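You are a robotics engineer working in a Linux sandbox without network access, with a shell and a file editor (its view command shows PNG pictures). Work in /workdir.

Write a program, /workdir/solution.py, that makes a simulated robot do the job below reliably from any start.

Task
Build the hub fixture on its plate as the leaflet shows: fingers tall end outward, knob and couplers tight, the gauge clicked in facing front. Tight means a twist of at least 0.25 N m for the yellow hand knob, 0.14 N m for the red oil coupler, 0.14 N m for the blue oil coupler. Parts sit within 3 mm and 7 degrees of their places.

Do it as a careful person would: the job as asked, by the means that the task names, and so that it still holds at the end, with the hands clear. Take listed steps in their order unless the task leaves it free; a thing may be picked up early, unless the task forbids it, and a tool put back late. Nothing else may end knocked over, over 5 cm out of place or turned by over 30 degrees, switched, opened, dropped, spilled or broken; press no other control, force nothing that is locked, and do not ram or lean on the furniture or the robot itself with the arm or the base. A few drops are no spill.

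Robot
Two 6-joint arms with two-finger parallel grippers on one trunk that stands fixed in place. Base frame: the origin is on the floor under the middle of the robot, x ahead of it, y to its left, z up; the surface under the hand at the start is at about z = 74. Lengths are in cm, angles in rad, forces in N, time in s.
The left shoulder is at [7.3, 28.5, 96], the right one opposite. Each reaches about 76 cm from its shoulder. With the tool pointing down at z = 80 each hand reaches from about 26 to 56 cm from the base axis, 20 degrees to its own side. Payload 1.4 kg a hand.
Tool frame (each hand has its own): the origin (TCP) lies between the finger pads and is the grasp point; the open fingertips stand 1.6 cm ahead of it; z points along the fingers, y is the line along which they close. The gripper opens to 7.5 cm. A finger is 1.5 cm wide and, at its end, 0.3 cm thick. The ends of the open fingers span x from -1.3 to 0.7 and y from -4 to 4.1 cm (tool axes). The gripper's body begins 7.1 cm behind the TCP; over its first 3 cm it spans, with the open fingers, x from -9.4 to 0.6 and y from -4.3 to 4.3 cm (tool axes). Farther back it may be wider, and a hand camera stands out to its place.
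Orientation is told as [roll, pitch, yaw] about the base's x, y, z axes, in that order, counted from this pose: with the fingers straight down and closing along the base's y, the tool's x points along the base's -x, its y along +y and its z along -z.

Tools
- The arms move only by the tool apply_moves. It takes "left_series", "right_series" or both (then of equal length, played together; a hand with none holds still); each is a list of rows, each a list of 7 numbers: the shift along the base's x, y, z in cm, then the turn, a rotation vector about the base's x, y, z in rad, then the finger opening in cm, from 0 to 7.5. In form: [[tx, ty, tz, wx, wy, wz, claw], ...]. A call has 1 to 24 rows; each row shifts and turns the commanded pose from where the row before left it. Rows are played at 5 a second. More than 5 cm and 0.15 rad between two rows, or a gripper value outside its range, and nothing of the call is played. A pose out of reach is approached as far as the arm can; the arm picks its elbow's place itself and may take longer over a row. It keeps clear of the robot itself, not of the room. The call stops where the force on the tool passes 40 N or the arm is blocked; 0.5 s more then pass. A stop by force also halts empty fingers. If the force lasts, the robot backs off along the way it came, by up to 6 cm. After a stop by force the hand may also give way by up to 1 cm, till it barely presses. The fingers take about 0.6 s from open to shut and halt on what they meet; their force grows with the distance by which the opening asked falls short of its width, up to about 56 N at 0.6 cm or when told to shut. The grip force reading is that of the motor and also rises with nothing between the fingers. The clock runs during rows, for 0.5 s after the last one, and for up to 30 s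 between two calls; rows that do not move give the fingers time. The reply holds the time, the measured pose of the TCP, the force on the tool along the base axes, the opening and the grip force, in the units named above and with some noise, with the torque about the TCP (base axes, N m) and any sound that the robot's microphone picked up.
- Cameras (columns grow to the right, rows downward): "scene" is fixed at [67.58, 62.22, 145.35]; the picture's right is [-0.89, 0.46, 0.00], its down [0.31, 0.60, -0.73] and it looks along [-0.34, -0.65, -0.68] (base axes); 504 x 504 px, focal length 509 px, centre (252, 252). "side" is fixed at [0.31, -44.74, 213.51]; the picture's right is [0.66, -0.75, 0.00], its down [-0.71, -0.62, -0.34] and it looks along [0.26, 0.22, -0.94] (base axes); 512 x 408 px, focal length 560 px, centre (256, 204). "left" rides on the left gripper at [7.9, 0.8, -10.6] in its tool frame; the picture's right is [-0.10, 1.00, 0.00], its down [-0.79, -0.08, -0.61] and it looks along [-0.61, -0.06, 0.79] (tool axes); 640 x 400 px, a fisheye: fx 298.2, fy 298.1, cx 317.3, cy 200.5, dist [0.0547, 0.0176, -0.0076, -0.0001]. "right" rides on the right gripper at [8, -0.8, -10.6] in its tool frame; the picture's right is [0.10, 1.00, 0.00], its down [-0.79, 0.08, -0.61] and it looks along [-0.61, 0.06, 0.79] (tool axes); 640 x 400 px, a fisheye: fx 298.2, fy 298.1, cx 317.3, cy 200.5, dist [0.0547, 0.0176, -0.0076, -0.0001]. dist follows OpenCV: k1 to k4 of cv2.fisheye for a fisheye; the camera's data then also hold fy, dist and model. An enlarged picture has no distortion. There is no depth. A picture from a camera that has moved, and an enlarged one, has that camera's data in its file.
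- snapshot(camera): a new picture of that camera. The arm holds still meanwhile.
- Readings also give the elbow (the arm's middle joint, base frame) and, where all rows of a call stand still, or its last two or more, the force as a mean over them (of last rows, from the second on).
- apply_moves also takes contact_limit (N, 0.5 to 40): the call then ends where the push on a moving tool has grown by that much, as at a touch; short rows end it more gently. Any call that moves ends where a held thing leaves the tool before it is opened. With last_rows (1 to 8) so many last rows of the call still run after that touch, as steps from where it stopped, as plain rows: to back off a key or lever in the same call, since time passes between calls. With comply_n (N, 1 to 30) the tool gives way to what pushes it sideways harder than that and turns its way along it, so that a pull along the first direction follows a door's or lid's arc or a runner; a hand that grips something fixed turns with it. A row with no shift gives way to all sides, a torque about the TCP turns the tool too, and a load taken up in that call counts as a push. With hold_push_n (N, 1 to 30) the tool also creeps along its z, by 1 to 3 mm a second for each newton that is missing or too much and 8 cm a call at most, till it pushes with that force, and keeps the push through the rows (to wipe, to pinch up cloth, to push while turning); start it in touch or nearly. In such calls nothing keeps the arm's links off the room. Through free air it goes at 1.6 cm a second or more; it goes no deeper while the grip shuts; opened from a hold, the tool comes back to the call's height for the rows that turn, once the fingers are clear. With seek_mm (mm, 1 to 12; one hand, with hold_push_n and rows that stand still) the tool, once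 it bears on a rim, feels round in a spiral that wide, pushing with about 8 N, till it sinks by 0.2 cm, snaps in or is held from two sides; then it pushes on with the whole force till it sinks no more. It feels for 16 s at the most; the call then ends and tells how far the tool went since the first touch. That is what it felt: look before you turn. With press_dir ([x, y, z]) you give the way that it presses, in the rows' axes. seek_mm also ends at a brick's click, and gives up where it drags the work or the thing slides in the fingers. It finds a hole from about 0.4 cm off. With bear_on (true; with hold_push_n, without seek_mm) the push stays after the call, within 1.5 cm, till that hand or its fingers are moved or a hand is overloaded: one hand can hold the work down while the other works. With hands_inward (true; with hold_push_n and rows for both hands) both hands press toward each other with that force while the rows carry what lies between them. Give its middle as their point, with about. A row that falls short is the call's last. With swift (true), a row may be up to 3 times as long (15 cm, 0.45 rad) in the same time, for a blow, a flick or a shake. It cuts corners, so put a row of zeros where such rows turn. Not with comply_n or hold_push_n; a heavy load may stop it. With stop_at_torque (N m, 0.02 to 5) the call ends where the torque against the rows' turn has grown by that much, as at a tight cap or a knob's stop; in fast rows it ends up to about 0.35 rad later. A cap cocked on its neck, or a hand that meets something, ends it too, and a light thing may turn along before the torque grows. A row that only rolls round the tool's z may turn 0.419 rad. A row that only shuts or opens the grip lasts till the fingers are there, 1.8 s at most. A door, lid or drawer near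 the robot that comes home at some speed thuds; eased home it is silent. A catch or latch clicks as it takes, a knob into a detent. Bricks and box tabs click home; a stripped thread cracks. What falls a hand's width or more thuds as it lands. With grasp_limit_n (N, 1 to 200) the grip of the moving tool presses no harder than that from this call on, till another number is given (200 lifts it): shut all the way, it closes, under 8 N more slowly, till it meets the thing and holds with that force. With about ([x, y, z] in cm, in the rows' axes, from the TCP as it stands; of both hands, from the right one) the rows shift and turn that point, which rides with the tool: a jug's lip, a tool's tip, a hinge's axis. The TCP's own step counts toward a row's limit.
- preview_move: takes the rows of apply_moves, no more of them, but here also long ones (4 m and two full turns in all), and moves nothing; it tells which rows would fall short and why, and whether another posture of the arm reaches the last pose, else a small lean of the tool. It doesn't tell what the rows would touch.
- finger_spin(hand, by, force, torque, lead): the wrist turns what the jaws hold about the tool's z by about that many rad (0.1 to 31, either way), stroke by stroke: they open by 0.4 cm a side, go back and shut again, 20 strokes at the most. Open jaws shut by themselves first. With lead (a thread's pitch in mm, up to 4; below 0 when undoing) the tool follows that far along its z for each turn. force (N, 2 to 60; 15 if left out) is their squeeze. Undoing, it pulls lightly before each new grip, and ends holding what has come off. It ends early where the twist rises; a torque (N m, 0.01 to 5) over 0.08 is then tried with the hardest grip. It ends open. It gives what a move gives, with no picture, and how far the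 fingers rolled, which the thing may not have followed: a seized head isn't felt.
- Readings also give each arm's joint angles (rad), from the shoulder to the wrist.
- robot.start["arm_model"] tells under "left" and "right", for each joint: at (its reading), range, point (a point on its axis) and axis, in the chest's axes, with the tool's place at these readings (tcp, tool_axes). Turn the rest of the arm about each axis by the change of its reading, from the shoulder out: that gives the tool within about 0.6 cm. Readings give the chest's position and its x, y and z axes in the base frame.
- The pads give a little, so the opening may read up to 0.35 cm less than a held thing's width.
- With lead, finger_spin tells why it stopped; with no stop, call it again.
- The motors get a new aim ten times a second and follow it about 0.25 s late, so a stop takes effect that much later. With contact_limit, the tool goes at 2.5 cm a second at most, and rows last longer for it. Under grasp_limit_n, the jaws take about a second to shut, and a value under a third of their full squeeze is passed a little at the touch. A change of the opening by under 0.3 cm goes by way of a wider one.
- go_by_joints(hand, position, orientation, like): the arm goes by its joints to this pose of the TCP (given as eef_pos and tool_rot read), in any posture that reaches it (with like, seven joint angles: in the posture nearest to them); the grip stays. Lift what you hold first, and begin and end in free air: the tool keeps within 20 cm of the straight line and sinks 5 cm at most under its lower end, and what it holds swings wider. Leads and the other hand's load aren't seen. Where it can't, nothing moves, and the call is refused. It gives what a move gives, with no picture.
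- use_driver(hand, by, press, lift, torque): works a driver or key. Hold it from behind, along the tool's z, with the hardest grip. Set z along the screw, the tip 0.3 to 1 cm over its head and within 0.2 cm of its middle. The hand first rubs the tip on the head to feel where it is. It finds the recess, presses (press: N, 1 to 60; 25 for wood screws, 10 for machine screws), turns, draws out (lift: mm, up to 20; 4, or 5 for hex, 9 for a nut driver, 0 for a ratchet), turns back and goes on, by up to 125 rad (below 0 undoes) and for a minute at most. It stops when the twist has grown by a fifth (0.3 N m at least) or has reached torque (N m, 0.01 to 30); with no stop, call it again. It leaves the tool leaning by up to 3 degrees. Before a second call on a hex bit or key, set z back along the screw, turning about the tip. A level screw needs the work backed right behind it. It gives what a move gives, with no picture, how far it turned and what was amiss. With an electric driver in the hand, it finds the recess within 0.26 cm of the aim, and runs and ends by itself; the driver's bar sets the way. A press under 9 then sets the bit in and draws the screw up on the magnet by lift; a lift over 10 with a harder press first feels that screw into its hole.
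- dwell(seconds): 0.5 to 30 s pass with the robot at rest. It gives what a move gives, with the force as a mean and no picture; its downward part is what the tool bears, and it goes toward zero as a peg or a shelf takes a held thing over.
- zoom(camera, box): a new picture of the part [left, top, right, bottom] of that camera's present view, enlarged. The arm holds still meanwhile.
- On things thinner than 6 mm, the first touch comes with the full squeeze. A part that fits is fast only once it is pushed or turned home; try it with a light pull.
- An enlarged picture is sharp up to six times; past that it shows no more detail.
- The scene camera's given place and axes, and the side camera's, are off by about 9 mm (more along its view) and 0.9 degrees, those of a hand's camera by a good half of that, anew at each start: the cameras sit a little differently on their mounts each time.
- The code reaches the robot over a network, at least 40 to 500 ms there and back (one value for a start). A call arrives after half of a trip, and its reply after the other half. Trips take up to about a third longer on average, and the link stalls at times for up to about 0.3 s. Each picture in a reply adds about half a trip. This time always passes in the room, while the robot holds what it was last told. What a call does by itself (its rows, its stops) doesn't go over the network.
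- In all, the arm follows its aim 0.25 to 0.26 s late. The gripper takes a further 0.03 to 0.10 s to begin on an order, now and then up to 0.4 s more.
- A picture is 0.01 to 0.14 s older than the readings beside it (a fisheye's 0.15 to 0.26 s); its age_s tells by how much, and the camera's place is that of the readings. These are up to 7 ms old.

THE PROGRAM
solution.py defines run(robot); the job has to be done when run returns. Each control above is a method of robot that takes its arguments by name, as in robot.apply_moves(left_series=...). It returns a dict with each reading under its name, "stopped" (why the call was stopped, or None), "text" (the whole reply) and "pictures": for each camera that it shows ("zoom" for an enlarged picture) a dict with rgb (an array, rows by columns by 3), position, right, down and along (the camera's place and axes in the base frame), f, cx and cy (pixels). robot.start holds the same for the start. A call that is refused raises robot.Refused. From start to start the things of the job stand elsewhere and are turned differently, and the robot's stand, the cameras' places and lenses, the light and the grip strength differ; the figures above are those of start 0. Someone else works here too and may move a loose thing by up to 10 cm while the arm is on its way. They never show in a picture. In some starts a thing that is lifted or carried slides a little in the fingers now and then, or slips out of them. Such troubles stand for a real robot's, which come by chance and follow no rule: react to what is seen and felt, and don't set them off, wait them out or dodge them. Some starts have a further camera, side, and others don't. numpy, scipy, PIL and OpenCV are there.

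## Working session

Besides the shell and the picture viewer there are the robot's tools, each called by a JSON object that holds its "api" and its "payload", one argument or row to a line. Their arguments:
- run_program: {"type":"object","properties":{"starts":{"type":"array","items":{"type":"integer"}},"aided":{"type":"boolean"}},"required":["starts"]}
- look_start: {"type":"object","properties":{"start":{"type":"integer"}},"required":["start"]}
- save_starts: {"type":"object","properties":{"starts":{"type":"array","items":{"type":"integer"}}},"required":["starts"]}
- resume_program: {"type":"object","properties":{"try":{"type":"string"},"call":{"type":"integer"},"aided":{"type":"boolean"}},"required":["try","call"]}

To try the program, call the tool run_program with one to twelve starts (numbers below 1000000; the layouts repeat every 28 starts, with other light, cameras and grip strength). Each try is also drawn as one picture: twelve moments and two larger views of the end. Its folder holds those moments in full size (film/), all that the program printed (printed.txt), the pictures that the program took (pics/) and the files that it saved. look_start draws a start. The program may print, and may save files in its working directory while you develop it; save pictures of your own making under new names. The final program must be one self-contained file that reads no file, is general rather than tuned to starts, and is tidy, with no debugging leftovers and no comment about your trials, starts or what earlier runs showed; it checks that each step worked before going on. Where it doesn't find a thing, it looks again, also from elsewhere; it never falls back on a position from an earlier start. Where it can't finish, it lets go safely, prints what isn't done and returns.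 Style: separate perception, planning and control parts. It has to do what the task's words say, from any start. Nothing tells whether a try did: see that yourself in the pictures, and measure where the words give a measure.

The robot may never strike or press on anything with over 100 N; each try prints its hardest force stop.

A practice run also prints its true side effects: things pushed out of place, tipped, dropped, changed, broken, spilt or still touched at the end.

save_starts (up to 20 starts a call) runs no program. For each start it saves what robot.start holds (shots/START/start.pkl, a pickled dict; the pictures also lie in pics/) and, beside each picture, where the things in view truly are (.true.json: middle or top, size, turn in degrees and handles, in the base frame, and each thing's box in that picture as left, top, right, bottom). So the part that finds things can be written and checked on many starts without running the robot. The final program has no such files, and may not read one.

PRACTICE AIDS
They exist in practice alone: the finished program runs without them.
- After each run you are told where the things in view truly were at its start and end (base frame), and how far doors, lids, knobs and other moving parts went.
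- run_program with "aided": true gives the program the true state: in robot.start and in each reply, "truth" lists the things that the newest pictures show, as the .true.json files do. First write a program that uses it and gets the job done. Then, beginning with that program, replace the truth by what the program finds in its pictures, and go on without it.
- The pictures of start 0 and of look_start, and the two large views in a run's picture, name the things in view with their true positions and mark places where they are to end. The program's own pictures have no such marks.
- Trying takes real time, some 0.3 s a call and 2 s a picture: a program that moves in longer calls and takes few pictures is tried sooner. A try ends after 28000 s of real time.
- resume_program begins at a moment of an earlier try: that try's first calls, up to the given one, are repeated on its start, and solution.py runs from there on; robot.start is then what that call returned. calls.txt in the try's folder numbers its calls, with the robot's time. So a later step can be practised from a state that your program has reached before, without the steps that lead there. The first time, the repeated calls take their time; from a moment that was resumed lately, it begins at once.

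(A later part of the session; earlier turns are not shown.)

View /workdir/w/a.png

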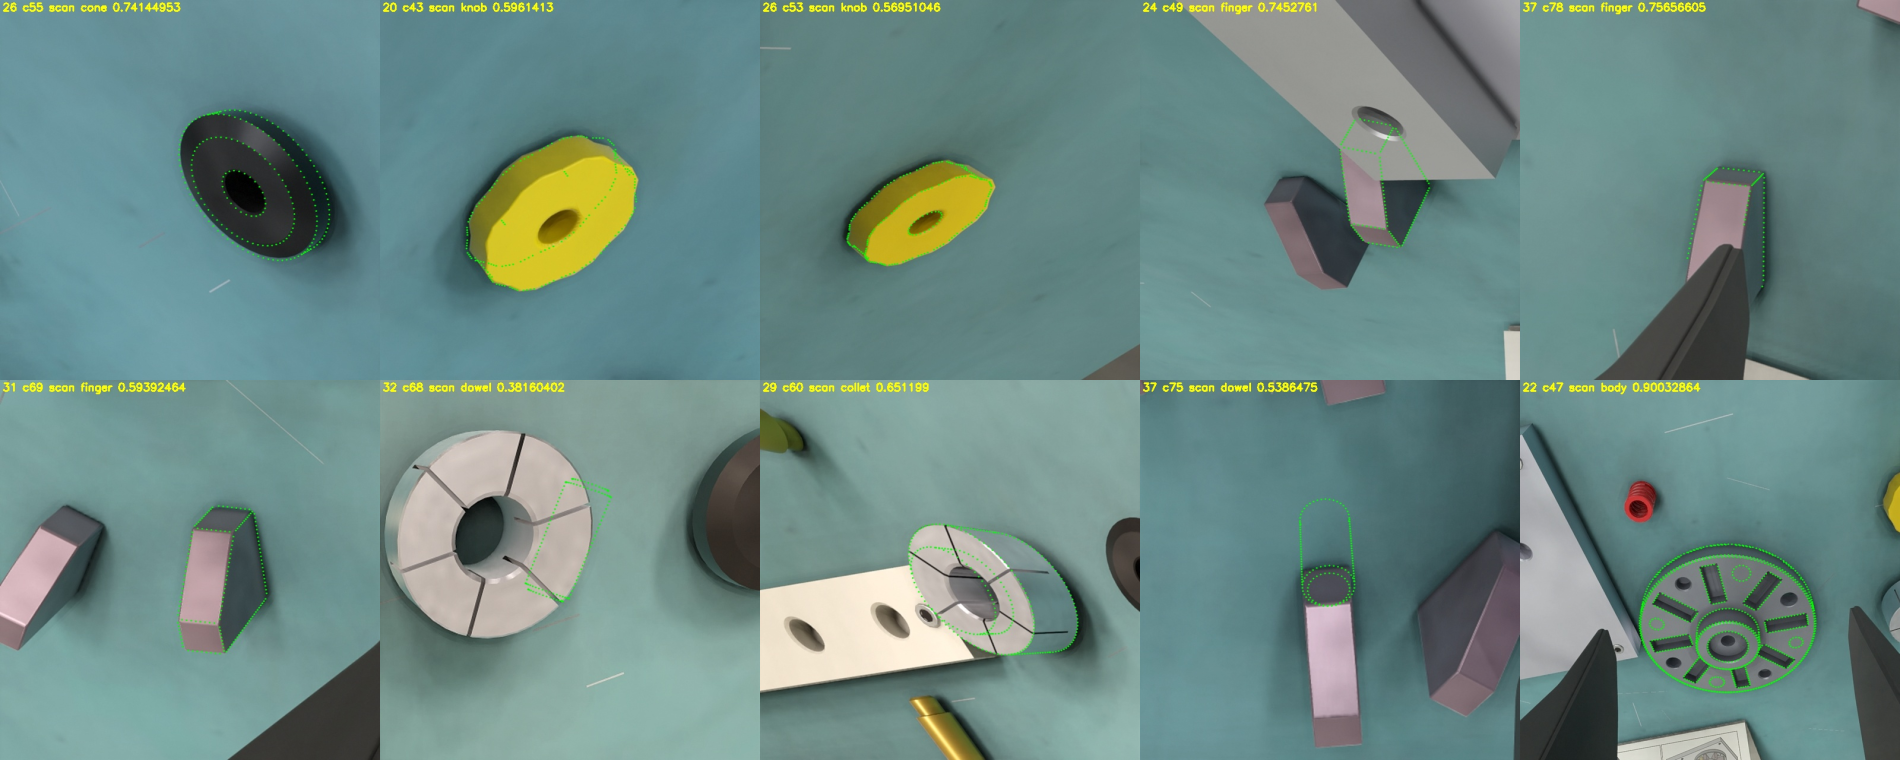

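```bash
cd /workdir; wc -l src/* dev/*.py dev/*.sh; cat src/a_geometry* src/b_models*
```

```text
   237 src/a_geometry.py
   210 src/b_models.py
   141 src/c_linkage.py
   236 src/d_edges.py
   100 src/e_scene.py
   198 src/f_finding.py
    73 src/g_planning.py
   210 src/h_grasps.py
   146 src/i_arm.py
   141 src/k_job.py
   191 src/l_handling.py
   235 src/m_screwing.py
    83 src/n_run.py
    15 dev/at.py
    54 dev/base.py
    33 dev/e1.py
    30 dev/e10.py
    23 dev/e11.py
    29 dev/e2.py
    19 dev/e3.py
    15 dev/e4.py
    16 dev/e5.py
    75 dev/e6.py
    13 dev/e7.py
    14 dev/e8.py
    12 dev/e9.py
     8 dev/ed.py
    41 dev/hooks.py
    44 dev/lib.py
    74 dev/multi.py
    11 dev/show.py
    22 dev/sum.py
     5 dev/L.sh
     2 dev/mk.sh
     2 dev/mon.sh
  2758 total
import collections
import functools
import itertools
import math

import cv2
import numpy as np
from scipy import ndimage
from scipy.spatial import ConvexHull
from scipy.spatial.transform import Rotation

# =============================================================================
# Geometry (lengths in cm, angles in rad, poses as 4 x 4 matrices)
# =============================================================================

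UP = np.array([0.0, 0.0, 1.0])
DEG = math.pi / 180


def pose(position=(0, 0, 0), rotation=None):
    out = np.eye(4)
    out[:3, 3] = position
    if rotation is not None:
        out[:3, :3] = rotation
    return out


def inverse(frame):
    return pose(-frame[:3, :3].T @ frame[:3, 3], frame[:3, :3].T)


def carry(frame, points):
    return np.asarray(points, float) @ frame[:3, :3].T + frame[:3, 3]


def turn(vector):
    return cv2.Rodrigues(np.asarray(vector, float).reshape(3, 1))[0]


def turn_vector(rotation):
    return Rotation.from_matrix(rotation).as_rotvec()


def about_x(angle):
    return turn((angle, 0, 0))


def about_y(angle):
    return turn((0, angle, 0))


def about_z(angle):
    return turn((0, 0, angle))


def upright(x, y, z, yaw=0.0):
    return pose((x, y, z), about_z(yaw))


def yaw_of(frame):
    return math.atan2(frame[1, 0] - frame[0, 1], frame[0, 0] + frame[1, 1])


def lean_of(frame):
    return math.acos(np.clip(frame[2, 2], -1, 1))


def wrap(angle, period=2 * math.pi):
    return (angle + period / 2) % period - period / 2


def unit(vector):
    return vector / np.maximum(np.linalg.norm(vector, axis=-1, keepdims=True), 1e-12)


def twist(step):
    return pose(step[:3], turn(step[3:]))


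def twist_of(frame):
    return np.r_[frame[:3, 3], turn_vector(frame[:3, :3])]


def blend(first, second, share):
    swing = turn_vector(second[:3, :3] @ first[:3, :3].T)
    return pose(first[:3, 3] + share * (second[:3, 3] - first[:3, 3]),
                turn(share * swing) @ first[:3, :3])


def turned(frame, rotation, pivot):
    return pose(pivot + rotation @ (frame[:3, 3] - pivot), rotation @ frame[:3, :3])


def shifted(frame, offset):
    return pose(frame[:3, 3] + offset, frame[:3, :3])


class Solid:
    """A convex body, given by its corners."""

    def __init__(self, corners):
        self.corners = np.asarray(corners, float)
        hull = ConvexHull(self.corners)
        planes = np.unique(hull.equations.round(5), axis=0)
        self.normals, self.offsets, self.facets = planes[:, :3], planes[:, 3], self.corners[hull.simplices]
        self.low, self.high = self.corners.min(axis=0), self.corners.max(axis=0)

    def skin(self, spacing):
        """Points all over the surface."""
        count = math.ceil(np.ptp(self.corners, axis=0).max() / spacing)
        shares = np.array([(a, b, count - a - b) for a in range(count + 1) for b in range(count + 1 - a)]) / count
        points = np.vstack([self.corners, (shares @ self.facets).reshape(-1, 3)])
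        return points[np.unique(np.round(points / (0.8 * spacing)), axis=0, return_index=True)[1]]

    def outline(self):
        """The corners and, on a large body, points between them."""
        size = (self.high - self.low).max()
        return self.corners if size < 5 else self.skin(size / 8)

    def distance(self, points):
        """A lower bound of the distance of each point, negative inside."""
        return (self.normals @ points.T + self.offsets[:, None]).max(axis=0)

    def hides(self, eye, points, margin):
        """Which points lie behind the body, grown by the margin, as seen from the eye."""
        height = (self.normals @ eye + self.offsets - margin)[:, None]
        slope = self.normals @ (points - eye).T
        if ((height > 0) & (height + slope > 0)).all(axis=1).any():
            return np.zeros(len(points), bool)
        with np.errstate(divide="ignore", invalid="ignore"):
            share = -height / slope
        enter = np.where(slope < 0, share, 0).max(axis=0)
        leave = np.where(slope >= 0, share, 1).min(axis=0)
        return np.maximum(enter, 0) < np.minimum(leave, 1)


class Shape:
    """The visible edges of a thing and the convex bodies that it is made of."""

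    def __init__(self, spacing):
        self.spacing = spacing
        self.points, self.tangents = np.zeros((0, 3)), np.zeros((0, 3))
        self.walls, self.solids = [], []

    def count(self, length):
        return max(2, round(length / self.spacing))

    def line(self, start, end):
        start, end = np.asarray(start, float), np.asarray(end, float)
        count = self.count(np.linalg.norm(end - start))
        shares = (np.arange(count)[:, None] + 1) / (count + 1)
        self.points = np.vstack([self.points, start + shares * (end - start)])
        self.tangents = np.vstack([self.tangents, np.tile(unit(end - start), (count, 1))])
        return self

    def loop(self, corners):
        for start, end in zip(corners, np.roll(corners, 1, axis=0)):
            self.line(start, end)
        return self

    def ring(self, radius, z, frame=np.eye(4)):
        angles = np.linspace(0, 2 * math.pi, max(14, self.count(6.3 * radius)), endpoint=False)
        cos, sin = np.cos(angles), np.sin(angles)
        self.points = np.vstack([self.points, carry(frame, np.c_[radius * cos, radius * sin, z + 0 * cos])])
        self.tangents = np.vstack([self.tangents, np.c_[-sin, cos, 0 * cos] @ frame[:3, :3].T])
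        return self

    def prism(self, first, second):
        first, second = np.asarray(first, float), np.asarray(second, float)
        self.loop(first).loop(second)
        for start, end in zip(first, second):
            self.line(start, end)
        self.solids.append(Solid(np.vstack([first, second])))
        return self

    def box(self, x0, x1, y0, y1, z0, z1):
        outline = [(x0, y0), (x1, y0), (x1, y1), (x0, y1)]
        return self.prism([(x, y, z0) for x, y in outline], [(x, y, z1) for x, y in outline])

    def lathe(self, *profile, frame=np.eye(4), rims=True, walls=True):
        """A convex round body about the z axis of the frame, from (radius, z) pairs going upward."""
        angles = np.linspace(0, 2 * math.pi, 24, endpoint=False)
        self.solids.append(Solid(carry(frame, [(radius * math.cos(angle), radius * math.sin(angle), z)
                                               for radius, z in profile for angle in angles])))
        for (low_radius, low), (high_radius, high) in zip(profile, profile[1:]):
            if walls and high - low > 0.3:
                count = self.count(high - low)
                shares = (np.arange(count) + 1) / (count + 1)
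                self.walls.append((frame, low_radius + shares * (high_radius - low_radius),
                                   low + shares * (high - low), (high_radius - low_radius) / (high - low)))
        for radius, z in profile if rims else ():
            self.ring(radius, z, frame)
        return self

    def add(self, shape, frame):
        """Take in another shape that stands in this frame."""
        self.points = np.vstack([self.points, carry(frame, shape.points)])
        self.tangents = np.vstack([self.tangents, shape.tangents @ frame[:3, :3].T])
        self.walls += [(frame @ wall[0], *wall[1:]) for wall in shape.walls]
        self.solids += [Solid(carry(frame, solid.corners)) for solid in shape.solids]
        return self

    def edges(self, eye):
        """Points and directions of the edges and outlines, and which of them the eye sees."""
        points, tangents = [self.points], [self.tangents]
        for frame, radii, heights, taper in self.walls:
            x, y, z = carry(inverse(frame), eye)
            touch = (radii[0] + taper * (z - heights[0])) / max(math.hypot(x, y), 1e-6)
            for sign in (1, -1):
                angle = math.atan2(y, x) + sign * math.acos(min(1.0, max(-1.0, touch)))
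                cos, sin = math.cos(angle), math.sin(angle)
                inward = 1.0 if abs(touch) < 1 else 0.5
                points.append(carry(frame, np.c_[inward * radii * cos, inward * radii * sin, heights]))
                tangents.append(np.tile(frame[:3, :3] @ unit(np.array([taper * cos, taper * sin, 1])), (len(radii), 1)))
        points, tangents = np.vstack(points), np.vstack(tangents)
        return points, tangents, ~self.hides(eye, points, -0.012)

    def hides(self, eye, points, margin):
        hidden = np.zeros(len(points), bool)
        for solid in self.solids:
            hidden |= solid.hides(eye, points, margin)
        return hidden

    def room(self, points, wanted, enough):
        """The least distance that is left beyond what each point wants, or enough if that is less."""
        for solid in self.solids:
            near = np.maximum(solid.low - points, points - solid.high).max(axis=1) < wanted + enough
            if near.any():
                enough = min(enough, (solid.distance(points[near]) - wanted[near]).min())
        return enough

    def corners(self):
        return np.vstack([solid.corners for solid in self.solids])


# =============================================================================
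# Models: the hand, the bench, the fixture and its parts
# =============================================================================

TABLE_Z = 74.0
OPEN = 7.5
PLATE_THICKNESS, MANIFOLD_HEIGHT, STUD_HEIGHT, RACK_HEIGHT = 2.0, 2.5, 9.4, 2.0
DISC_HEIGHT, BOSS_HEIGHT, POCKET_DEPTH, POCKET_MIDDLE = 1.6, 3.2, 1.0, 4.59
DOWEL_HOLES = [(2.105, -5.081), (-2.105, 5.081)]
PIN_HOLES = [(5.081, 2.105), (-5.081, -2.105)]
PORTS = {"red coupler": (-5.8, -14.5), "blue coupler": (0.0, -14.5), "gauge": (5.8, -14.5)}
RACK_SEATS = {"red coupler": 6.1, "blue coupler": 0.0, "gauge": -6.1}


def finger_outline(gap):
    """The edges of both of the gripper's fingers that stand out in the hand's camera."""
    shape = Shape(0.17)
    for sign in (1, -1):
        tip, knee, root, inner_tip, heel, back = (np.array([x, sign * (y + gap / 2), z]) for x, y, z in (
            (0.532, 0.268, 1.642), (0.508, 0.78, -1.127), (0.573, 2.46, -5.267),
            (0.321, 0.015, 1.806), (-1.29, -0.021, 0.844), (-4.426, 0.18, -2.721)))
        for start, end in ((tip, knee), (knee, root), (inner_tip, heel), (heel, back), (tip, inner_tip)):
            shape.line(0.92 * start + 0.08 * end, 0.08 * start + 0.92 * end)
    return shape


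@functools.lru_cache(maxsize=96)
def hand_shape(gap):
    """Fingers, gripper body and wrist in the tool frame."""
    shape = Shape(1.0)
    sections = [(1.8, 0.1, 0.5, 0.27), (0.84, -1.3, 0.55, 0.43), (-1.13, -3.05, 0.55, 0.8),
                (-2.72, -4.45, 0.57, 1.45), (-5.27, -8.0, 0.6, 2.46), (-7.1, -9.4, 0.6, 2.5)]
    for sign in (1, -1):
        loops = [[(back, sign * gap / 2, z), (front, sign * gap / 2, z), (front, sign * (gap / 2 + thick), z),
                  (back, sign * (gap / 2 + thick), z)] for z, back, front, thick in sections]
        for lower, upper in zip(loops, loops[1:]):
            shape.prism(lower, upper)
    shape.box(-9.4, 0.6, -4.3, 4.3, -8.7, -6.9).box(-9.0, -4.4, -3.5, 3.5, -11.3, -8.7)
    return shape.lathe((3.0, -19.0), (3.0, -8.7), frame=pose((-4.4, 0, 0)))


@functools.lru_cache(maxsize=64)
def hand_skin(gap):
    """Points on the hand and its camera, and the room that each of them should keep."""
    camera = Shape(1.0).box(7.0, 10.2, -2.0, 2.0, -13.0, -9.8).box(-1.5, 7.5, -1.3, 1.3, -12.4, -11.2)
    points = np.vstack([solid.skin(0.35 if solid.corners[:, 2].min() > -3 else 1.0)
                        for solid in hand_shape(gap).solids + camera.solids])
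    return points, np.interp(np.linalg.norm(points, axis=1), (2.5, 7, 14), (0.1, 0.3, 0.8))


def plate_shape():
    """The origin is the foot of the stud, x points away from the robot."""
    shape = Shape(0.4).box(-8.5, 8.5, -17, 9, -PLATE_THICKNESS, 0).box(-8, 8, -16.5, -12.5, 0, MANIFOLD_HEIGHT)
    shape.lathe((0.493, 0), (0.493, STUD_HEIGHT), rims=False).ring(0.395, STUD_HEIGHT)
    for x, y in DOWEL_HOLES:
        shape.ring(0.64, 0, upright(x, y, 0))
    for x, y in itertools.product((-7.3, 7.3), (-10, 7.8)):
        shape.ring(0.215, 0.125, upright(x, y, 0))
    for name, (x, y) in PORTS.items():
        for radius in (0.51,) if name == "gauge" else (0.52, 1.5, 1.82):
            shape.ring(radius, MANIFOLD_HEIGHT, upright(x, y, 0))
    return shape


def rack_shape(half_width, half_length, height, screws, holes=()):
    shape = Shape(0.4).box(-half_width, half_width, -half_length, half_length, 0, height)
    for sign in (1, -1):
        shape.ring(0.215, height + 0.12, upright(0, sign * screws, 0))
        for y in holes:
            shape.ring(0.54, height, upright(0, sign * y, 0))
    return shape


def bar_shape(section, half_length):
    """A long bar along y, in pieces that stay convex in a fisheye's picture."""
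    shape, cuts = Shape(5.0), np.linspace(-half_length, half_length, math.ceil(half_length / 7) + 1)
    for ends in zip(cuts, cuts[1:]):
        shape.prism(*([(x, y, z) for x, z in section] for y in ends))
    return shape


def leaflet_shape(half_width):
    """The origin is the middle of its front edge."""
    return bar_shape([(0, 0), (13.5, 26.5), (19, 0)], half_width)


def body_shape():
    shape = Shape(0.25).lathe((6.71, 0), (6.8, 0.09), (6.8, DISC_HEIGHT - 0.09), (6.71, DISC_HEIGHT))
    shape.lathe((2.4, DISC_HEIGHT), (2.4, BOSS_HEIGHT - 0.08), (2.32, BOSS_HEIGHT)).ring(1.54, BOSS_HEIGHT)
    for index in range(8):
        shape.loop(carry(upright(0, 0, DISC_HEIGHT, index * 45 * DEG),
                         [(2.98, -0.625, 0), (6.2, -0.625, 0), (6.2, 0.625, 0), (2.98, 0.625, 0)]))
    for holes, radius in ((DOWEL_HOLES, 0.63), (PIN_HOLES, 0.54)):
        for x, y in holes:
            shape.ring(radius, DISC_HEIGHT, upright(x, y, 0))
    return shape


def finger_shape():
    """The tall end lies toward +x."""
    side = [(-1.55, 0), (1.55, 0), (1.55, 3.4), (0.48, 3.4), (-1.55, 1.52)]
    return Shape(0.14).prism(*([(x, y, z) for x, z in side] for y in (-0.59, 0.59)))


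def knob_shape():
    corners = [(radius * math.cos(angle), radius * math.sin(angle)) for lobe in range(8)
               for radius, angle in ((2.075, (45 * lobe - 7.5) * DEG), (2.075, (45 * lobe + 7.5) * DEG),
                                     (1.975, (45 * lobe + 22.5) * DEG))]
    shape = Shape(0.15).lathe((0.9, 0), (0.9, 0.4), rims=False).lathe((1.99, 0.4), (1.99, 1.8), rims=False)
    return shape.ring(0.54, 1.8).loop([(x, y, 0.4) for x, y in corners]).loop([(x, y, 1.8) for x, y in corners])


def coupler_shape():
    """The origin lies under the hexagon; the threaded stem hangs below it."""
    shape = Shape(0.13).lathe((1.19, 0.85), (1.19, 2.68), (1.09, 2.78)).lathe((0.58, 2.78), (0.58, 3.6))
    return shape.lathe((1.25, 0), (1.25, 0.85), rims=False, walls=False).lathe((0.48, -0.9), (0.48, 0))


def gauge_shape():
    """The origin lies under the brass neck, the dial faces -x."""
    case = pose((0, 0, 4.1), about_y(math.pi / 2))
    shape = Shape(0.18).lathe((2.38, -1.05), (2.48, -0.95), (2.48, 0.9), (2.38, 1.0), frame=case)
    shape.ring(2.19, -1.05, case).ring(0.21, -1.08, case)
    return shape.lathe((0.85, 0), (0.85, 1.8), rims=False).ring(0.85, 0).lathe((0.48, -1.5), (0.48, 0))


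class Kind:
    """A sort of part: its shape, the turn about z after which it is the same again, and how it is held.

    The pads find it so wide along y and along x. Each purchase, the best first, tells at which x they take it
    and down to which z they reach.
    """

    def __init__(self, name, shape, colour, period, widths, purchases, force, weight=0.3, flips=False, mirrors=False):
        self.name, self.shape, self.colour, self.period = name, shape, colour, period
        self.widths, self.purchases, self.force, self.flips, self.mirrors = widths, purchases, force, flips, mirrors
        self.weight, corners = weight, shape.corners
        self.radius, self.height = np.linalg.norm(corners[:, :2], axis=1).max(), corners[:, 2].max()
        self.middle = np.array([0, 0, self.height / 2])
        self.skin = np.vstack([solid.skin(0.8) for solid in shape.solids])

    def coloured(self, frame):
        """The corners of what shows the part's own colour; polished sides mirror the table instead."""
        corners = carry(frame, self.shape.corners)
        return corners[corners[:, 2] > corners[:, 2].mean()] if self.mirrors else corners

    def rests(self, standing):
        """Poses in which it can stand as it is to be fitted, or else rest otherwise, with its middle over the origin."""
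        if standing:
            tips = [(np.eye(3), self.period)]
        elif self.period == FULL:
            tips = [(about_x(90 * DEG), FULL), (about_x(-90 * DEG), FULL), (about_y(90 * DEG), FULL)]
        else:
            tips = [(about_y(90 * DEG), math.pi if self.flips else FULL)]
            tips += [] if self.flips else [(about_x(math.pi), self.period)]
        for tip, period in tips:
            lift = -(self.shape.corners @ tip.T)[:, 2].min()
            base = pose((*-(tip @ self.middle)[:2], lift), tip)
            for yaw in np.arange(0, max(period, 0.01), min(20 * DEG, 0.8 / self.radius)):
                yield upright(0, 0, 0, yaw) @ base


ROUND, FULL = 0.0, 2 * math.pi
DOWEL = Kind("dowel", Shape(0.1).lathe((0.48, 0), (0.6, 0.12), (0.6, 2.68), (0.48, 2.8)),
             "steel", ROUND, (1.2, 1.2), [(0, 1.62)], 30, flips=True, mirrors=True)
BODY = Kind("body", body_shape(), "steel", math.pi, (4.8, 4.8), [(0, 1.85)], 200, 6.0)
FINGER = Kind("finger", finger_shape(), "mauve", FULL, (1.18, 3.1), [(0.4, 1.35), (0.9, 2.0), (1.0, 2.4)], 30, 0.7)
PIN = Kind("pin", Shape(0.12).lathe((0.4, 0), (0.48, 0.08), (0.48, 0.87))
           .lathe((0.6, 0.87), (0.695, 0.97), (0.695, 3.58), (0.575, 3.7)),
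           "yellow", ROUND, (1.39, 1.39), [(0, 1.9), (0, 2.6)], 30)
SPRING = Kind("spring", Shape(0.1).lathe((0.85, 0), (0.85, 2.2)).ring(0.555, 2.2),
              "red", ROUND, (1.7, 1.7), [(0, 1.15)], 15, flips=True)
COLLET = Kind("collet", Shape(0.16).lathe((1.49, 0), (1.49, 0.88)).lathe((2.3, 0.88), (2.3, 3.4)).ring(1.025, 3.4),
              "steel", ROUND, (4.6, 4.6), [(0, 1.7)], 30, 1.5, mirrors=True)
CONE = Kind("cone", Shape(0.15).lathe((0.9, 0), (1.9, 1.15), (1.9, 2.05), (1.4, 2.4)).ring(0.59, 2.4),
            "black", ROUND, (3.8, 3.8), [(0, 1.15)], 25, 0.8, mirrors=True)
KNOB = Kind("knob", knob_shape(), "yellow", 45 * DEG, (4.13, 4.13), [(0, 0.35)], 200)
RED_COUPLER = Kind("red coupler", coupler_shape(), "red", ROUND, (2.5, 2.5), [(0, 0.9)], 200, 0.7)
BLUE_COUPLER = Kind("blue coupler", coupler_shape(), "blue", ROUND, (2.5, 2.5), [(0, 0.9)], 200, 0.7)
GAUGE = Kind("gauge", gauge_shape(), "steel", FULL, (4.96, 2.05), [(0, 3.1)], 200, 1.5)

PLATE = plate_shape()
RACK = rack_shape(1.6, 9.35, RACK_HEIGHT, 8.2)
SPARE_RACK = rack_shape(1.8, 9.55, 1.5, 8.75, (2.25, 6.75))
LEAFLET = leaflet_shape(20.7)
BEAM = bar_shape([(-20, 80.5), (16.5, 80.5), (16.5, 85.3), (-20, 85.3)], 42.5)
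BENCH_PLAN = {"rack": (RACK, -14.85, -25.55), "spare rack": (SPARE_RACK, -15.55, 0.75),
              "leaflet": (leaflet_shape(38), 15, 0)}
TABLE_SPAN = np.array([(-23.4, -68.0), (45.5, 60.5)])


DOWEL_DEPTH, PIN_DEPTH, RECESS_FLOOR = 1.4, 0.9, 2.4
SEATS = {
    DOWEL: [pose((x, y, -DOWEL_DEPTH)) for x, y in DOWEL_HOLES],
    BODY: [pose()],
    FINGER: [upright(0, 0, DISC_HEIGHT - POCKET_DEPTH, index * 45 * DEG) @ pose((POCKET_MIDDLE, 0, 0))
             for index in (0, 1, 7, 2, 6, 3, 5, 4)],
    PIN: [pose((x, y, DISC_HEIGHT - PIN_DEPTH)) for x, y in PIN_HOLES],
    SPRING: [pose((0, 0, RECESS_FLOOR))],
    COLLET: [pose((0, 0, RECESS_FLOOR))],
    CONE: [pose((0, 0, 4.7))],
    KNOB: [pose((0, 0, 7.1))],
    **{kind: [pose((*PORTS[kind.name], MANIFOLD_HEIGHT))] for kind in (RED_COUPLER, BLUE_COUPLER, GAUGE)}}
RIMS = {DOWEL: [DOWEL_DEPTH], BODY: [STUD_HEIGHT, 2.8 - DOWEL_DEPTH], FINGER: [POCKET_DEPTH], PIN: [PIN_DEPTH],
        SPRING: [STUD_HEIGHT - RECESS_FLOOR], COLLET: [STUD_HEIGHT - RECESS_FLOOR, BOSS_HEIGHT - RECESS_FLOOR],
        CONE: [STUD_HEIGHT - 4.7], KNOB: [STUD_HEIGHT - 7.1], RED_COUPLER: [0.9], BLUE_COUPLER: [0.9], GAUGE: [1.5]}
TIGHT, PITCH = {KNOB: 0.25, RED_COUPLER: 0.14, BLUE_COUPLER: 0.14}, 0.15
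COUNTS = {kind: len(seats) for kind, seats in SEATS.items()}
```

```bash
cd /workdir; cat src/c_linkage* src/d_edges*
```

```text
# =============================================================================
# The arm's linkage, and what its readings leave out
# =============================================================================

TOOL_DOWN = np.diag([-1.0, 1.0, -1.0])
UPPER_ARM, FOREARM, FOREARM_BEND = 26.4, math.hypot(24.5, 6), math.atan2(6, 24.5)
WRIST_LINK, WRIST_TO_TCP = 7.42, np.array([4.4, 0.0, 16.61])
JOINT_LOW = np.array([-2.0, -1.53, FOREARM_BEND + 0.25, -1.535, 0.04, -2.059])
JOINT_HIGH = np.array([2.2, 2.05, 2.9, 1.535, 3.10, 2.059])
JOINT_STIFFNESS = np.array([80.0, 80.0, 80.0, 10.0, 10.0, 10.0])
JOINT_MIDDLE = np.array([0.5, 0.4, 1.5, 1.0, 1.57, 0.0])

OFFSETS, GAINS, PLAY, FOOT, MOUNT = slice(0, 6), slice(6, 12), slice(12, 14), slice(14, 20), slice(20, 26)
ERROR_SPREAD = np.r_[0.025, 0.015, 0.015, 0.06, 0.04, 0.05, [0.008] * 6, 0.003, 0.003,
                     0.3, 0.3, 0.8, 0.007, 0.012, 0.001, 0.5, 0.5, 0.7, [0.008] * 3]
UNEXPLAINED = np.array([0.05] * 3 + [0.002] * 3)


class Linkage:
    """Maps joint readings to the pose that the robot tells, and to the pose that the tool truly has."""

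    def __init__(self, side, told_mount):
        self.mirror = 1.0 if side == "right" else -1.0
        self.shoulder = np.array([6.0, -30.0 * self.mirror, 96.0])
        self.told_mount = told_mount
        self.mount_information, self.mount_seen = np.zeros((6, 6)), np.zeros(6)
        self.adopt(np.zeros(len(ERROR_SPREAD)))

    def adopt(self, errors):
        self.errors = errors
        self.mount = self.told_mount @ twist(errors[MOUNT])
        self.foot = pose(self.shoulder) @ twist(errors[FOOT]) @ pose(-self.shoulder)
        self.unfoot = inverse(self.foot)

    def told_pose(self, joints):
        upper, fore, link = joints[1], joints[1] + joints[2] - FOREARM_BEND, joints[1:4].sum()
        out = 2 + UPPER_ARM * math.sin(upper) + FOREARM * math.sin(fore) + WRIST_LINK * math.sin(link)
        up = UPPER_ARM * math.cos(upper) + FOREARM * math.cos(fore) + WRIST_LINK * math.cos(link)
        heading = about_z(self.mirror * joints[0])
        rotation = (heading @ about_y(link - math.pi) @ about_x(self.mirror * (math.pi / 2 - joints[4]))
                    @ about_z(-self.mirror * joints[5]) @ TOOL_DOWN)
        return pose(self.shoulder + heading @ (out, 0, up) + rotation @ WRIST_TO_TCP, rotation)

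    def told_joints(self, tool):
        """The joints for a told pose; an arm that is too short comes out stretched."""
        x, y, z = tool[:3, 3] - tool[:3, :3] @ WRIST_TO_TCP - self.shoulder
        heading = math.atan2(y, x)
        wrist = about_z(-heading) @ tool[:3, :3] @ TOOL_DOWN
        pitch, roll = math.atan2(wrist[0, 2], wrist[2, 2]), math.asin(min(1, max(-1, -wrist[1, 2])))
        out, up = math.hypot(x, y) - 2 + WRIST_LINK * math.sin(pitch), z + WRIST_LINK * math.cos(pitch)
        fold = (out * out + up * up - UPPER_ARM ** 2 - FOREARM ** 2) / (2 * UPPER_ARM * FOREARM)
        fold = math.acos(min(1, max(-1, fold)))
        upper = math.atan2(out, up) - math.atan2(FOREARM * math.sin(fold), UPPER_ARM + FOREARM * math.cos(fold))
        elbow = fold + FOREARM_BEND
        return np.array([self.mirror * heading, upper, elbow, pitch + math.pi - upper - elbow,
                         math.pi / 2 - self.mirror * roll, -self.mirror * math.atan2(wrist[1, 0], wrist[1, 1])])

    def limbs(self, joints):
        """Middles of balls of about 5 cm radius that hold the forearm and the wrist."""
        angles = np.array([joints[1], joints[1] + joints[2] - FOREARM_BEND, joints[1:4].sum()])
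        axes = np.c_[np.sin(angles), 0 * angles, np.cos(angles)]
        elbow, fore, wrist = np.cumsum(axes * [[UPPER_ARM], [FOREARM], [WRIST_LINK]], axis=0) + (2, 0, 0)
        motor = wrist + 5 * np.array([-axes[2, 2], 0, axes[2, 0]])
        return self.shoulder + np.vstack([np.linspace(elbow, fore, 4), wrist, motor]) @ about_z(
            self.mirror * joints[0]).T

    def give(self, joints, point, force):
        """How far the joint commands must lead for a point of the tool to exert a force (N)."""
        here = carry(self.told_pose(joints), point)
        levers = np.array([carry(self.told_pose(joints + step), point) - here for step in 1e-4 * np.eye(6)]) / 1e-2
        return levers @ force / JOINT_STIFFNESS

    def _slack(self, joints):
        """How far each joint truly stands from its reading; the wrist's play follows the hand's weight."""
        pitch, roll = joints[1:4].sum() - math.pi, joints[4] - math.pi / 2
        loads = np.array([math.sin(pitch), math.sin(roll) * math.cos(pitch)])
        slack = self.errors[OFFSETS] + self.errors[GAINS] * (joints - JOINT_MIDDLE)
        slack[3:5] += self.errors[PLAY] * np.tanh(loads / 0.05)
        return slack

    def tool(self, joints):
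        return self.foot @ self.told_pose(joints + self._slack(joints))

    def camera(self, joints):
        return self.tool(joints) @ self.mount

    def joints(self, tool):
        """The readings at which the tool truly has this pose."""
        true = self.told_joints(self.unfoot @ tool)
        return true - self._slack(true - self._slack(true - self.errors[OFFSETS]))


def joint_margin(joints):
    return min((joints - JOINT_LOW).min(), (JOINT_HIGH - joints).min())


class Sighting:
    """The plate's pose in a hand camera's frame, with the joint readings at that moment."""

    def __init__(self, linkage, joints, local, information):
        self.linkage, self.joints, self.local = linkage, joints, local
        doubt = np.linalg.inv(information + 1e-3 * np.eye(6)) + np.diag(UNEXPLAINED ** 2)
        self.weight = np.linalg.cholesky(np.linalg.inv(doubt)).T

    def miss(self, plate):
        return self.weight @ twist_of(inverse(self.linkage.camera(self.joints) @ self.local) @ plate)


def calibrate(linkages, sightings, plate, rounds=3):
    """Adjust the linkages' errors and the plate's place until all sightings agree; gives the plate."""
    size, nudge = len(ERROR_SPREAD), 1e-5
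    for _ in range(rounds):
        normal, pull = 1e-3 * np.eye(len(linkages) * size + 3), np.zeros(len(linkages) * size + 3)
        for index, linkage in enumerate(linkages):
            own, errors = np.arange(index * size, (index + 1) * size), linkage.errors
            normal[own, own] += ERROR_SPREAD ** -2
            pull[own] -= errors / ERROR_SPREAD ** 2
            normal[np.ix_(own[MOUNT], own[MOUNT])] += linkage.mount_information
            pull[own[MOUNT]] += linkage.mount_information @ (linkage.mount_seen - errors[MOUNT])
            seen = [sighting for sighting in sightings if sighting.linkage is linkage]
            if not seen:
                continue
            misses = np.array([sighting.miss(plate) for sighting in seen])
            columns = []
            for step in nudge * np.eye(size + 3):
                linkage.adopt(errors + step[:size])
                moved = plate @ upright(step[-3], step[-2], 0, step[-1])
                columns.append((np.array([sighting.miss(moved) for sighting in seen]) - misses).ravel() / nudge)
            linkage.adopt(errors)
            squares = (misses ** 2).sum(axis=1)
            weights = np.repeat(1 / (1 + squares / max(12, 2 * np.median(squares))), 6)
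            slopes, used = np.array(columns), np.r_[own, -3, -2, -1]
            normal[np.ix_(used, used)] += (slopes * weights) @ slopes.T
            pull[used] -= (slopes * weights) @ misses.ravel()
        step = np.linalg.solve(normal, pull)
        for index, linkage in enumerate(linkages):
            linkage.adopt(linkage.errors + step[index * size:(index + 1) * size])
        plate = plate @ upright(step[-3], step[-2], 0, step[-1])
    return plate


# =============================================================================
# Perception: pictures and the fitting of shapes to their edges
# =============================================================================

class View:
    """One picture with its lens and the camera's pose in the room."""

    def __init__(self, picture, frame=None):
        self.rgb = np.ascontiguousarray(picture["rgb"])
        self.height, self.width = self.rgb.shape[:2]
        self.focal = np.array([picture["f"], picture.get("fy", picture["f"])])
        self.centre = np.array([picture["cx"], picture["cy"]]) - 0.5
        self.distortion = picture.get("dist")
        self.given = pose(picture["position"], Rotation.from_matrix(np.column_stack(
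            [picture["right"], picture["down"], picture["along"]])).as_matrix())
        self.frame = self.given if frame is None else frame
        self.linkage, self.joints, self.gap, self.screens, self.table_hues = None, None, OPEN, [], None
        self.forget()

    def forget(self):
        """Drop what can be worked out from the picture again."""
        self._tone, self._hues, self._grains = None, None, {}

    @property
    def tone(self):
        if self._tone is None:
            self._tone = cv2.GaussianBlur(np.log(self.rgb.astype(np.float32) + 24), (0, 0), 0.8)
        return self._tone

    @property
    def hues(self):
        """Green over red, blue over green, and brightness, each as a logarithm."""
        if self._hues is None:
            red, green, blue = cv2.split(cv2.GaussianBlur(np.log(self.rgb.astype(np.float32) + 4), (0, 0), 0.8))
            self._hues = np.stack([green - red, blue - green, green])
        return self._hues

    def paint(self, colour):
        """How surely each pixel has this colour, judged against the light that the teal table shows."""
        green, blue, bright = self.hues + (np.float32((0.42, 0.04, 0)) - self.table_hues)[:, None, None]
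        margins = {
            "table": lambda: [(0.14 - np.abs(green - 0.42)) / 0.06, (0.1 - np.abs(blue - 0.04)) / 0.04],
            "steel": lambda: [(0.29 - green) / 0.14, (green + 0.04) / 0.04, (blue + 0.02) / 0.04, (bright + 1.2) / 0.3],
            "mauve": lambda: [(0.28 - green) / 0.12, (green + 0.4) / 0.1, (blue - 0.065) / 0.03],
            "pink": lambda: [(-0.02 - green) / 0.04, (green + 0.3) / 0.1, (blue - 0.07) / 0.03],
            "black": lambda: [(0.3 - green) / 0.1, (green + 0.3) / 0.1, (0.1 - blue) / 0.04, (-0.7 - bright) / 0.3],
            "yellow": lambda: [(-0.3 - blue) / 0.15, (green + 0.7) / 0.1],
            "red": lambda: [(-0.4 - green) / 0.2, (blue + 0.3) / 0.1],
            "blue": lambda: [(green - 0.6) / 0.2, (blue - 0.25) / 0.1]}[colour]()
        return np.clip(0.5 + functools.reduce(np.minimum, margins), 0, 1)

    def cover(self, things, margin):
        """A mask of the hand and of these shapes in their frames, grown by so many pixels."""
        mask, to_camera = np.zeros((self.height, self.width), np.uint8), inverse(self.frame)
        for shape, frame in self.screens + [(shape, to_camera @ frame) for shape, frame in things]:
            for solid in shape.solids:
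                points = carry(frame, solid.outline)
                points = points[points[:, 2] > 0.15 * np.linalg.norm(points, axis=1)]
                if len(points) > 2:
                    cv2.fillConvexPoly(mask, cv2.convexHull(self.pixels(points).round().astype(np.int32)), 1)
        return cv2.dilate(mask, cv2.getStructuringElement(cv2.MORPH_ELLIPSE, (2 * margin + 1,) * 2)) > 0

    def scale_at(self, point):
        """Pixels per centimetre."""
        return self.focal[0] / np.linalg.norm(point - self.frame[:3, 3])

    def locate(self):
        """Take a hand camera's pose, and the hand's place in its picture, from the arm's calibration."""
        self.frame = self.linkage.camera(self.joints)
        self.screens = [(hand_shape(round(self.gap, 1)), inverse(self.linkage.mount))]

    def _bend(self, angle):
        k, square = self.distortion, angle * angle
        return angle * (1 + square * (k[0] + square * (k[1] + square * (k[2] + square * k[3]))))

    def pixels(self, points):
        """Where points given in the camera's own frame appear."""
        flat = points[..., :2]
        if self.distortion is None:
            return flat / np.maximum(points[..., 2:], 1e-3) * self.focal + self.centre
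        radius = np.maximum(np.linalg.norm(flat, axis=-1, keepdims=True), 1e-9)
        angle = np.minimum(np.arctan2(radius, points[..., 2:]), 1.4)
        return flat / radius * self._bend(angle) * self.focal + self.centre

    def project(self, points):
        return self.pixels(carry(inverse(self.frame), points))

    def rays(self, pixels):
        flat = (np.asarray(pixels, float) - self.centre) / self.focal
        if self.distortion is None:
            local = unit(np.concatenate([flat, np.ones_like(flat[..., :1])], axis=-1))
        else:
            radius = np.maximum(np.linalg.norm(flat, axis=-1, keepdims=True), 1e-9)
            angles = np.linspace(0, 1.4, 300)
            angle = np.interp(radius, self._bend(angles), angles)
            local = np.concatenate([flat / radius * np.sin(angle), np.cos(angle)], axis=-1)
        return local @ self.frame[:3, :3].T

    def on_level(self, pixels, z):
        """The points at height z that the pixels show."""
        rays, eye = self.rays(pixels), self.frame[:3, 3]
        return eye + rays * (z - eye[2]) / np.minimum(rays[..., 2:], -0.02)

    def inside(self, pixels, border=3):
        within = ((pixels >= border) & (pixels < np.array([self.width, self.height]) - border)).all(axis=-1)
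        if self.distortion is not None:
            within &= np.linalg.norm((pixels - self.centre) / self.focal, axis=-1) < 1.15
        return within

    def screened(self, points, others=(), margin=0.12):
        """Which points (camera frame) lie behind the hand or behind the other things."""
        hidden = np.zeros(len(points), bool)
        to_camera = inverse(self.frame)
        for shape, frame in self.screens + [(shape, to_camera @ frame) for shape, frame in others]:
            back = inverse(frame)
            hidden |= shape.hides(back[:3, 3], carry(back, points), margin)
        return hidden

    @staticmethod
    def sample(image, pixels):
        pixels = pixels.astype(np.float32)
        return cv2.remap(image, pixels[..., 0], pixels[..., 1], cv2.INTER_LINEAR,
                         borderMode=cv2.BORDER_REPLICATE)

    def grain(self, shrink):
        """Strength and doubled direction of the edges in the picture made smaller by this factor."""
        if shrink not in self._grains:
            small = cv2.resize(self.tone, None, fx=1 / shrink, fy=1 / shrink, interpolation=cv2.INTER_AREA)
            small = cv2.GaussianBlur(small, (0, 0), 0.7)
            x, y = (cv2.Sobel(small, cv2.CV_32F, *order, scale=0.125) for order in ((1, 0), (0, 1)))
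            self._grains[shrink] = cv2.merge([sum(cv2.split(x * x - y * y)), sum(cv2.split(2 * x * y))])
        return self._grains[shrink]

    def crossings(self, pixels, normals, reach, keep=4):
        """Offsets and strengths of the clearest edges that cross each normal."""
        steps = np.arange(-reach - 2, reach + 3.0)
        sideways = normals[:, ::-1] * (1, -1)
        line = pixels[:, None] + steps[None, :, None] * normals[:, None]
        profile = sum(self.sample(self.tone, line + side * sideways[:, None]) for side in (-2, -1, 0, 1, 2)) / 5
        change = np.linalg.norm(profile[:, 2:] - profile[:, :-2], axis=2)
        before, middle, after = change[:, :-2], change[:, 1:-1], change[:, 2:]
        peak = (middle >= before) & (middle > after) & (middle > 0.035)
        offsets = steps[2:-2] + 0.5 * (before - after) / np.minimum(before + after - 2 * middle, -1e-6)
        strengths = np.where(peak, middle, 0)
        best = np.argsort(-strengths, axis=1)[:, :keep]
        return np.take_along_axis(offsets, best, 1), np.take_along_axis(strengths, best, 1)


def seen_edges(view, shape, local, others=()):
    """The visible edge points of a shape that has the pose local in the camera's frame."""
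    points, tangents, seen = shape.edges(inverse(local)[:3, 3])
    placed = carry(local, points)
    pixels = view.pixels(placed)
    along = view.pixels(carry(local, points + 0.01 * tangents)) - pixels
    seen &= view.inside(pixels) & (placed[:, 2] > 1)
    seen[seen] = ~view.screened(placed[seen], others)
    return points[seen], pixels[seen], unit(along[seen])[:, ::-1] * (1, -1), seen


def edge_slopes(view, local, points, normals):
    """Pixels of the points, and how they move along the normals with a twist of the shape."""
    pixels = view.pixels(carry(local, points))
    placed = carry(local, points)
    slide = np.stack([((view.pixels(placed + 0.01 * axis) - pixels) * normals).sum(axis=1) / 0.01
                      for axis in local[:3, :3].T], axis=1)
    return pixels, np.hstack([slide, np.cross(points, slide)])


class Fit:
    """A fitted pose in the room, the share of edges that bear it out, and its information matrix."""

    def __init__(self, frame, support=0.0, count=0, information=None):
        self.frame, self.support, self.count, self.information = frame, support, count, information


def fit_shape(view, shape, guess, spread, reaches=(8, 4, 3), others=(), prior=None):
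    """Move a shape onto the picture's edges; spread tells how far each twist axis may stray from the prior."""
    local = inverse(view.frame) @ guess
    anchor = inverse(view.frame) @ (guess if prior is None else prior)
    stiffness = np.diag(np.asarray(spread, float) ** -2) if np.ndim(spread) == 1 else spread
    for reach in reaches:
        points, origin, normals, _ = seen_edges(view, shape, local, others)
        if len(points) < 8:
            return Fit(guess)
        offsets, strengths = view.crossings(origin, normals, reach)
        clarity = strengths / (strengths + 0.12)
        for width in (0.6 * reach, 0.45 * reach, 0.3 * reach, 0.3 * reach):
            width = max(width, 0.7)
            pixels, slopes = edge_slopes(view, local, points, normals)
            misses = offsets - ((pixels - origin) * normals).sum(axis=1)[:, None]
            votes = clarity * np.exp(-0.5 * (misses / width) ** 2)
            best = votes.argmax(axis=1)[:, None]
            miss, vote = np.take_along_axis(misses, best, 1)[:, 0], np.take_along_axis(votes, best, 1)[:, 0]
            weights = vote / (2.0 * width) ** 2
            information = slopes.T @ (slopes * weights[:, None])
            pull = slopes.T @ (weights * miss) - stiffness @ twist_of(inverse(anchor) @ local)
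            local = local @ twist(np.linalg.solve(information + stiffness, pull))
    return Fit(view.frame @ local, float(np.mean((np.abs(miss) < 1.2) & (vote > 0))), len(points), information)


def filling(view, paint, corners, shifts=np.zeros((1, 2))):
    """For each shift in pixels, the mean paint inside the corners' outline, and that just around it."""
    hull = cv2.convexHull(view.project(corners).astype(np.float32))[:, 0]
    hull = np.vstack([hull, hull[:1]])
    lengths = np.r_[0, np.cumsum(np.linalg.norm(np.diff(hull, axis=0), axis=1))]
    rim = np.stack([np.interp(np.linspace(0, lengths[-1], 24, endpoint=False), lengths, axis) for axis in hull.T], 1)
    middle = rim.mean(axis=0)
    inner = np.vstack([middle + share * (rim[::step] - middle) for share, step in ((0.8, 1), (0.5, 2), (0.2, 6))])
    outer = rim + unit(rim - middle) * max(2.5, 0.2 * view.scale_at(corners[0]))
    return np.array([view.sample(paint, points + shifts[:, None]).mean(axis=1) for points in (inner, outer)])


def slide_shape(view, shape, guess, radius, others=(), level=True, paint=None, coloured=None):
    """Shift a shape, level or across the line of sight, by up to radius to where it suits the picture best."""
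    points, pixels, normals, _ = seen_edges(view, shape, inverse(view.frame) @ guess, others)
    if len(points) < 8:
        return guess, 0.0
    keep = np.linspace(0, len(points) - 1, min(len(points), 130)).astype(int)
    middle = carry(guess, points.mean(axis=0))
    reach = radius * view.scale_at(middle)
    shrink = int(max(1, round(reach / 14)))
    steps = np.arange(-round(reach / shrink), round(reach / shrink) + 1)
    shifts = np.stack(np.meshgrid(steps, steps), axis=-1).reshape(-1, 2)
    shifts = shifts[np.linalg.norm(shifts, axis=1) <= steps[-1] + 0.5]
    grain = view.sample(view.grain(shrink), (pixels[keep] + 0.5) / shrink - 0.5 + shifts[:, None])
    x, y = normals[keep].T.astype(np.float32)
    across = np.sqrt(np.maximum(grain[..., 0] * (x * x - y * y) + grain[..., 1] * (2 * x * y), 0))
    scores = (across / (across + 0.04)).mean(axis=1)
    if paint is not None:
        scores = scores + (0.6, -0.6) @ filling(view, paint, coloured, shrink * shifts)
    target = view.project(middle) + shrink * shifts[scores.argmax()]
    eye = view.frame[:3, 3]
    moved = view.on_level(target, middle[2]) if level else eye + np.linalg.norm(middle - eye) * view.rays(target)
    return shifted(guess, moved - middle), float(scores.max())
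```

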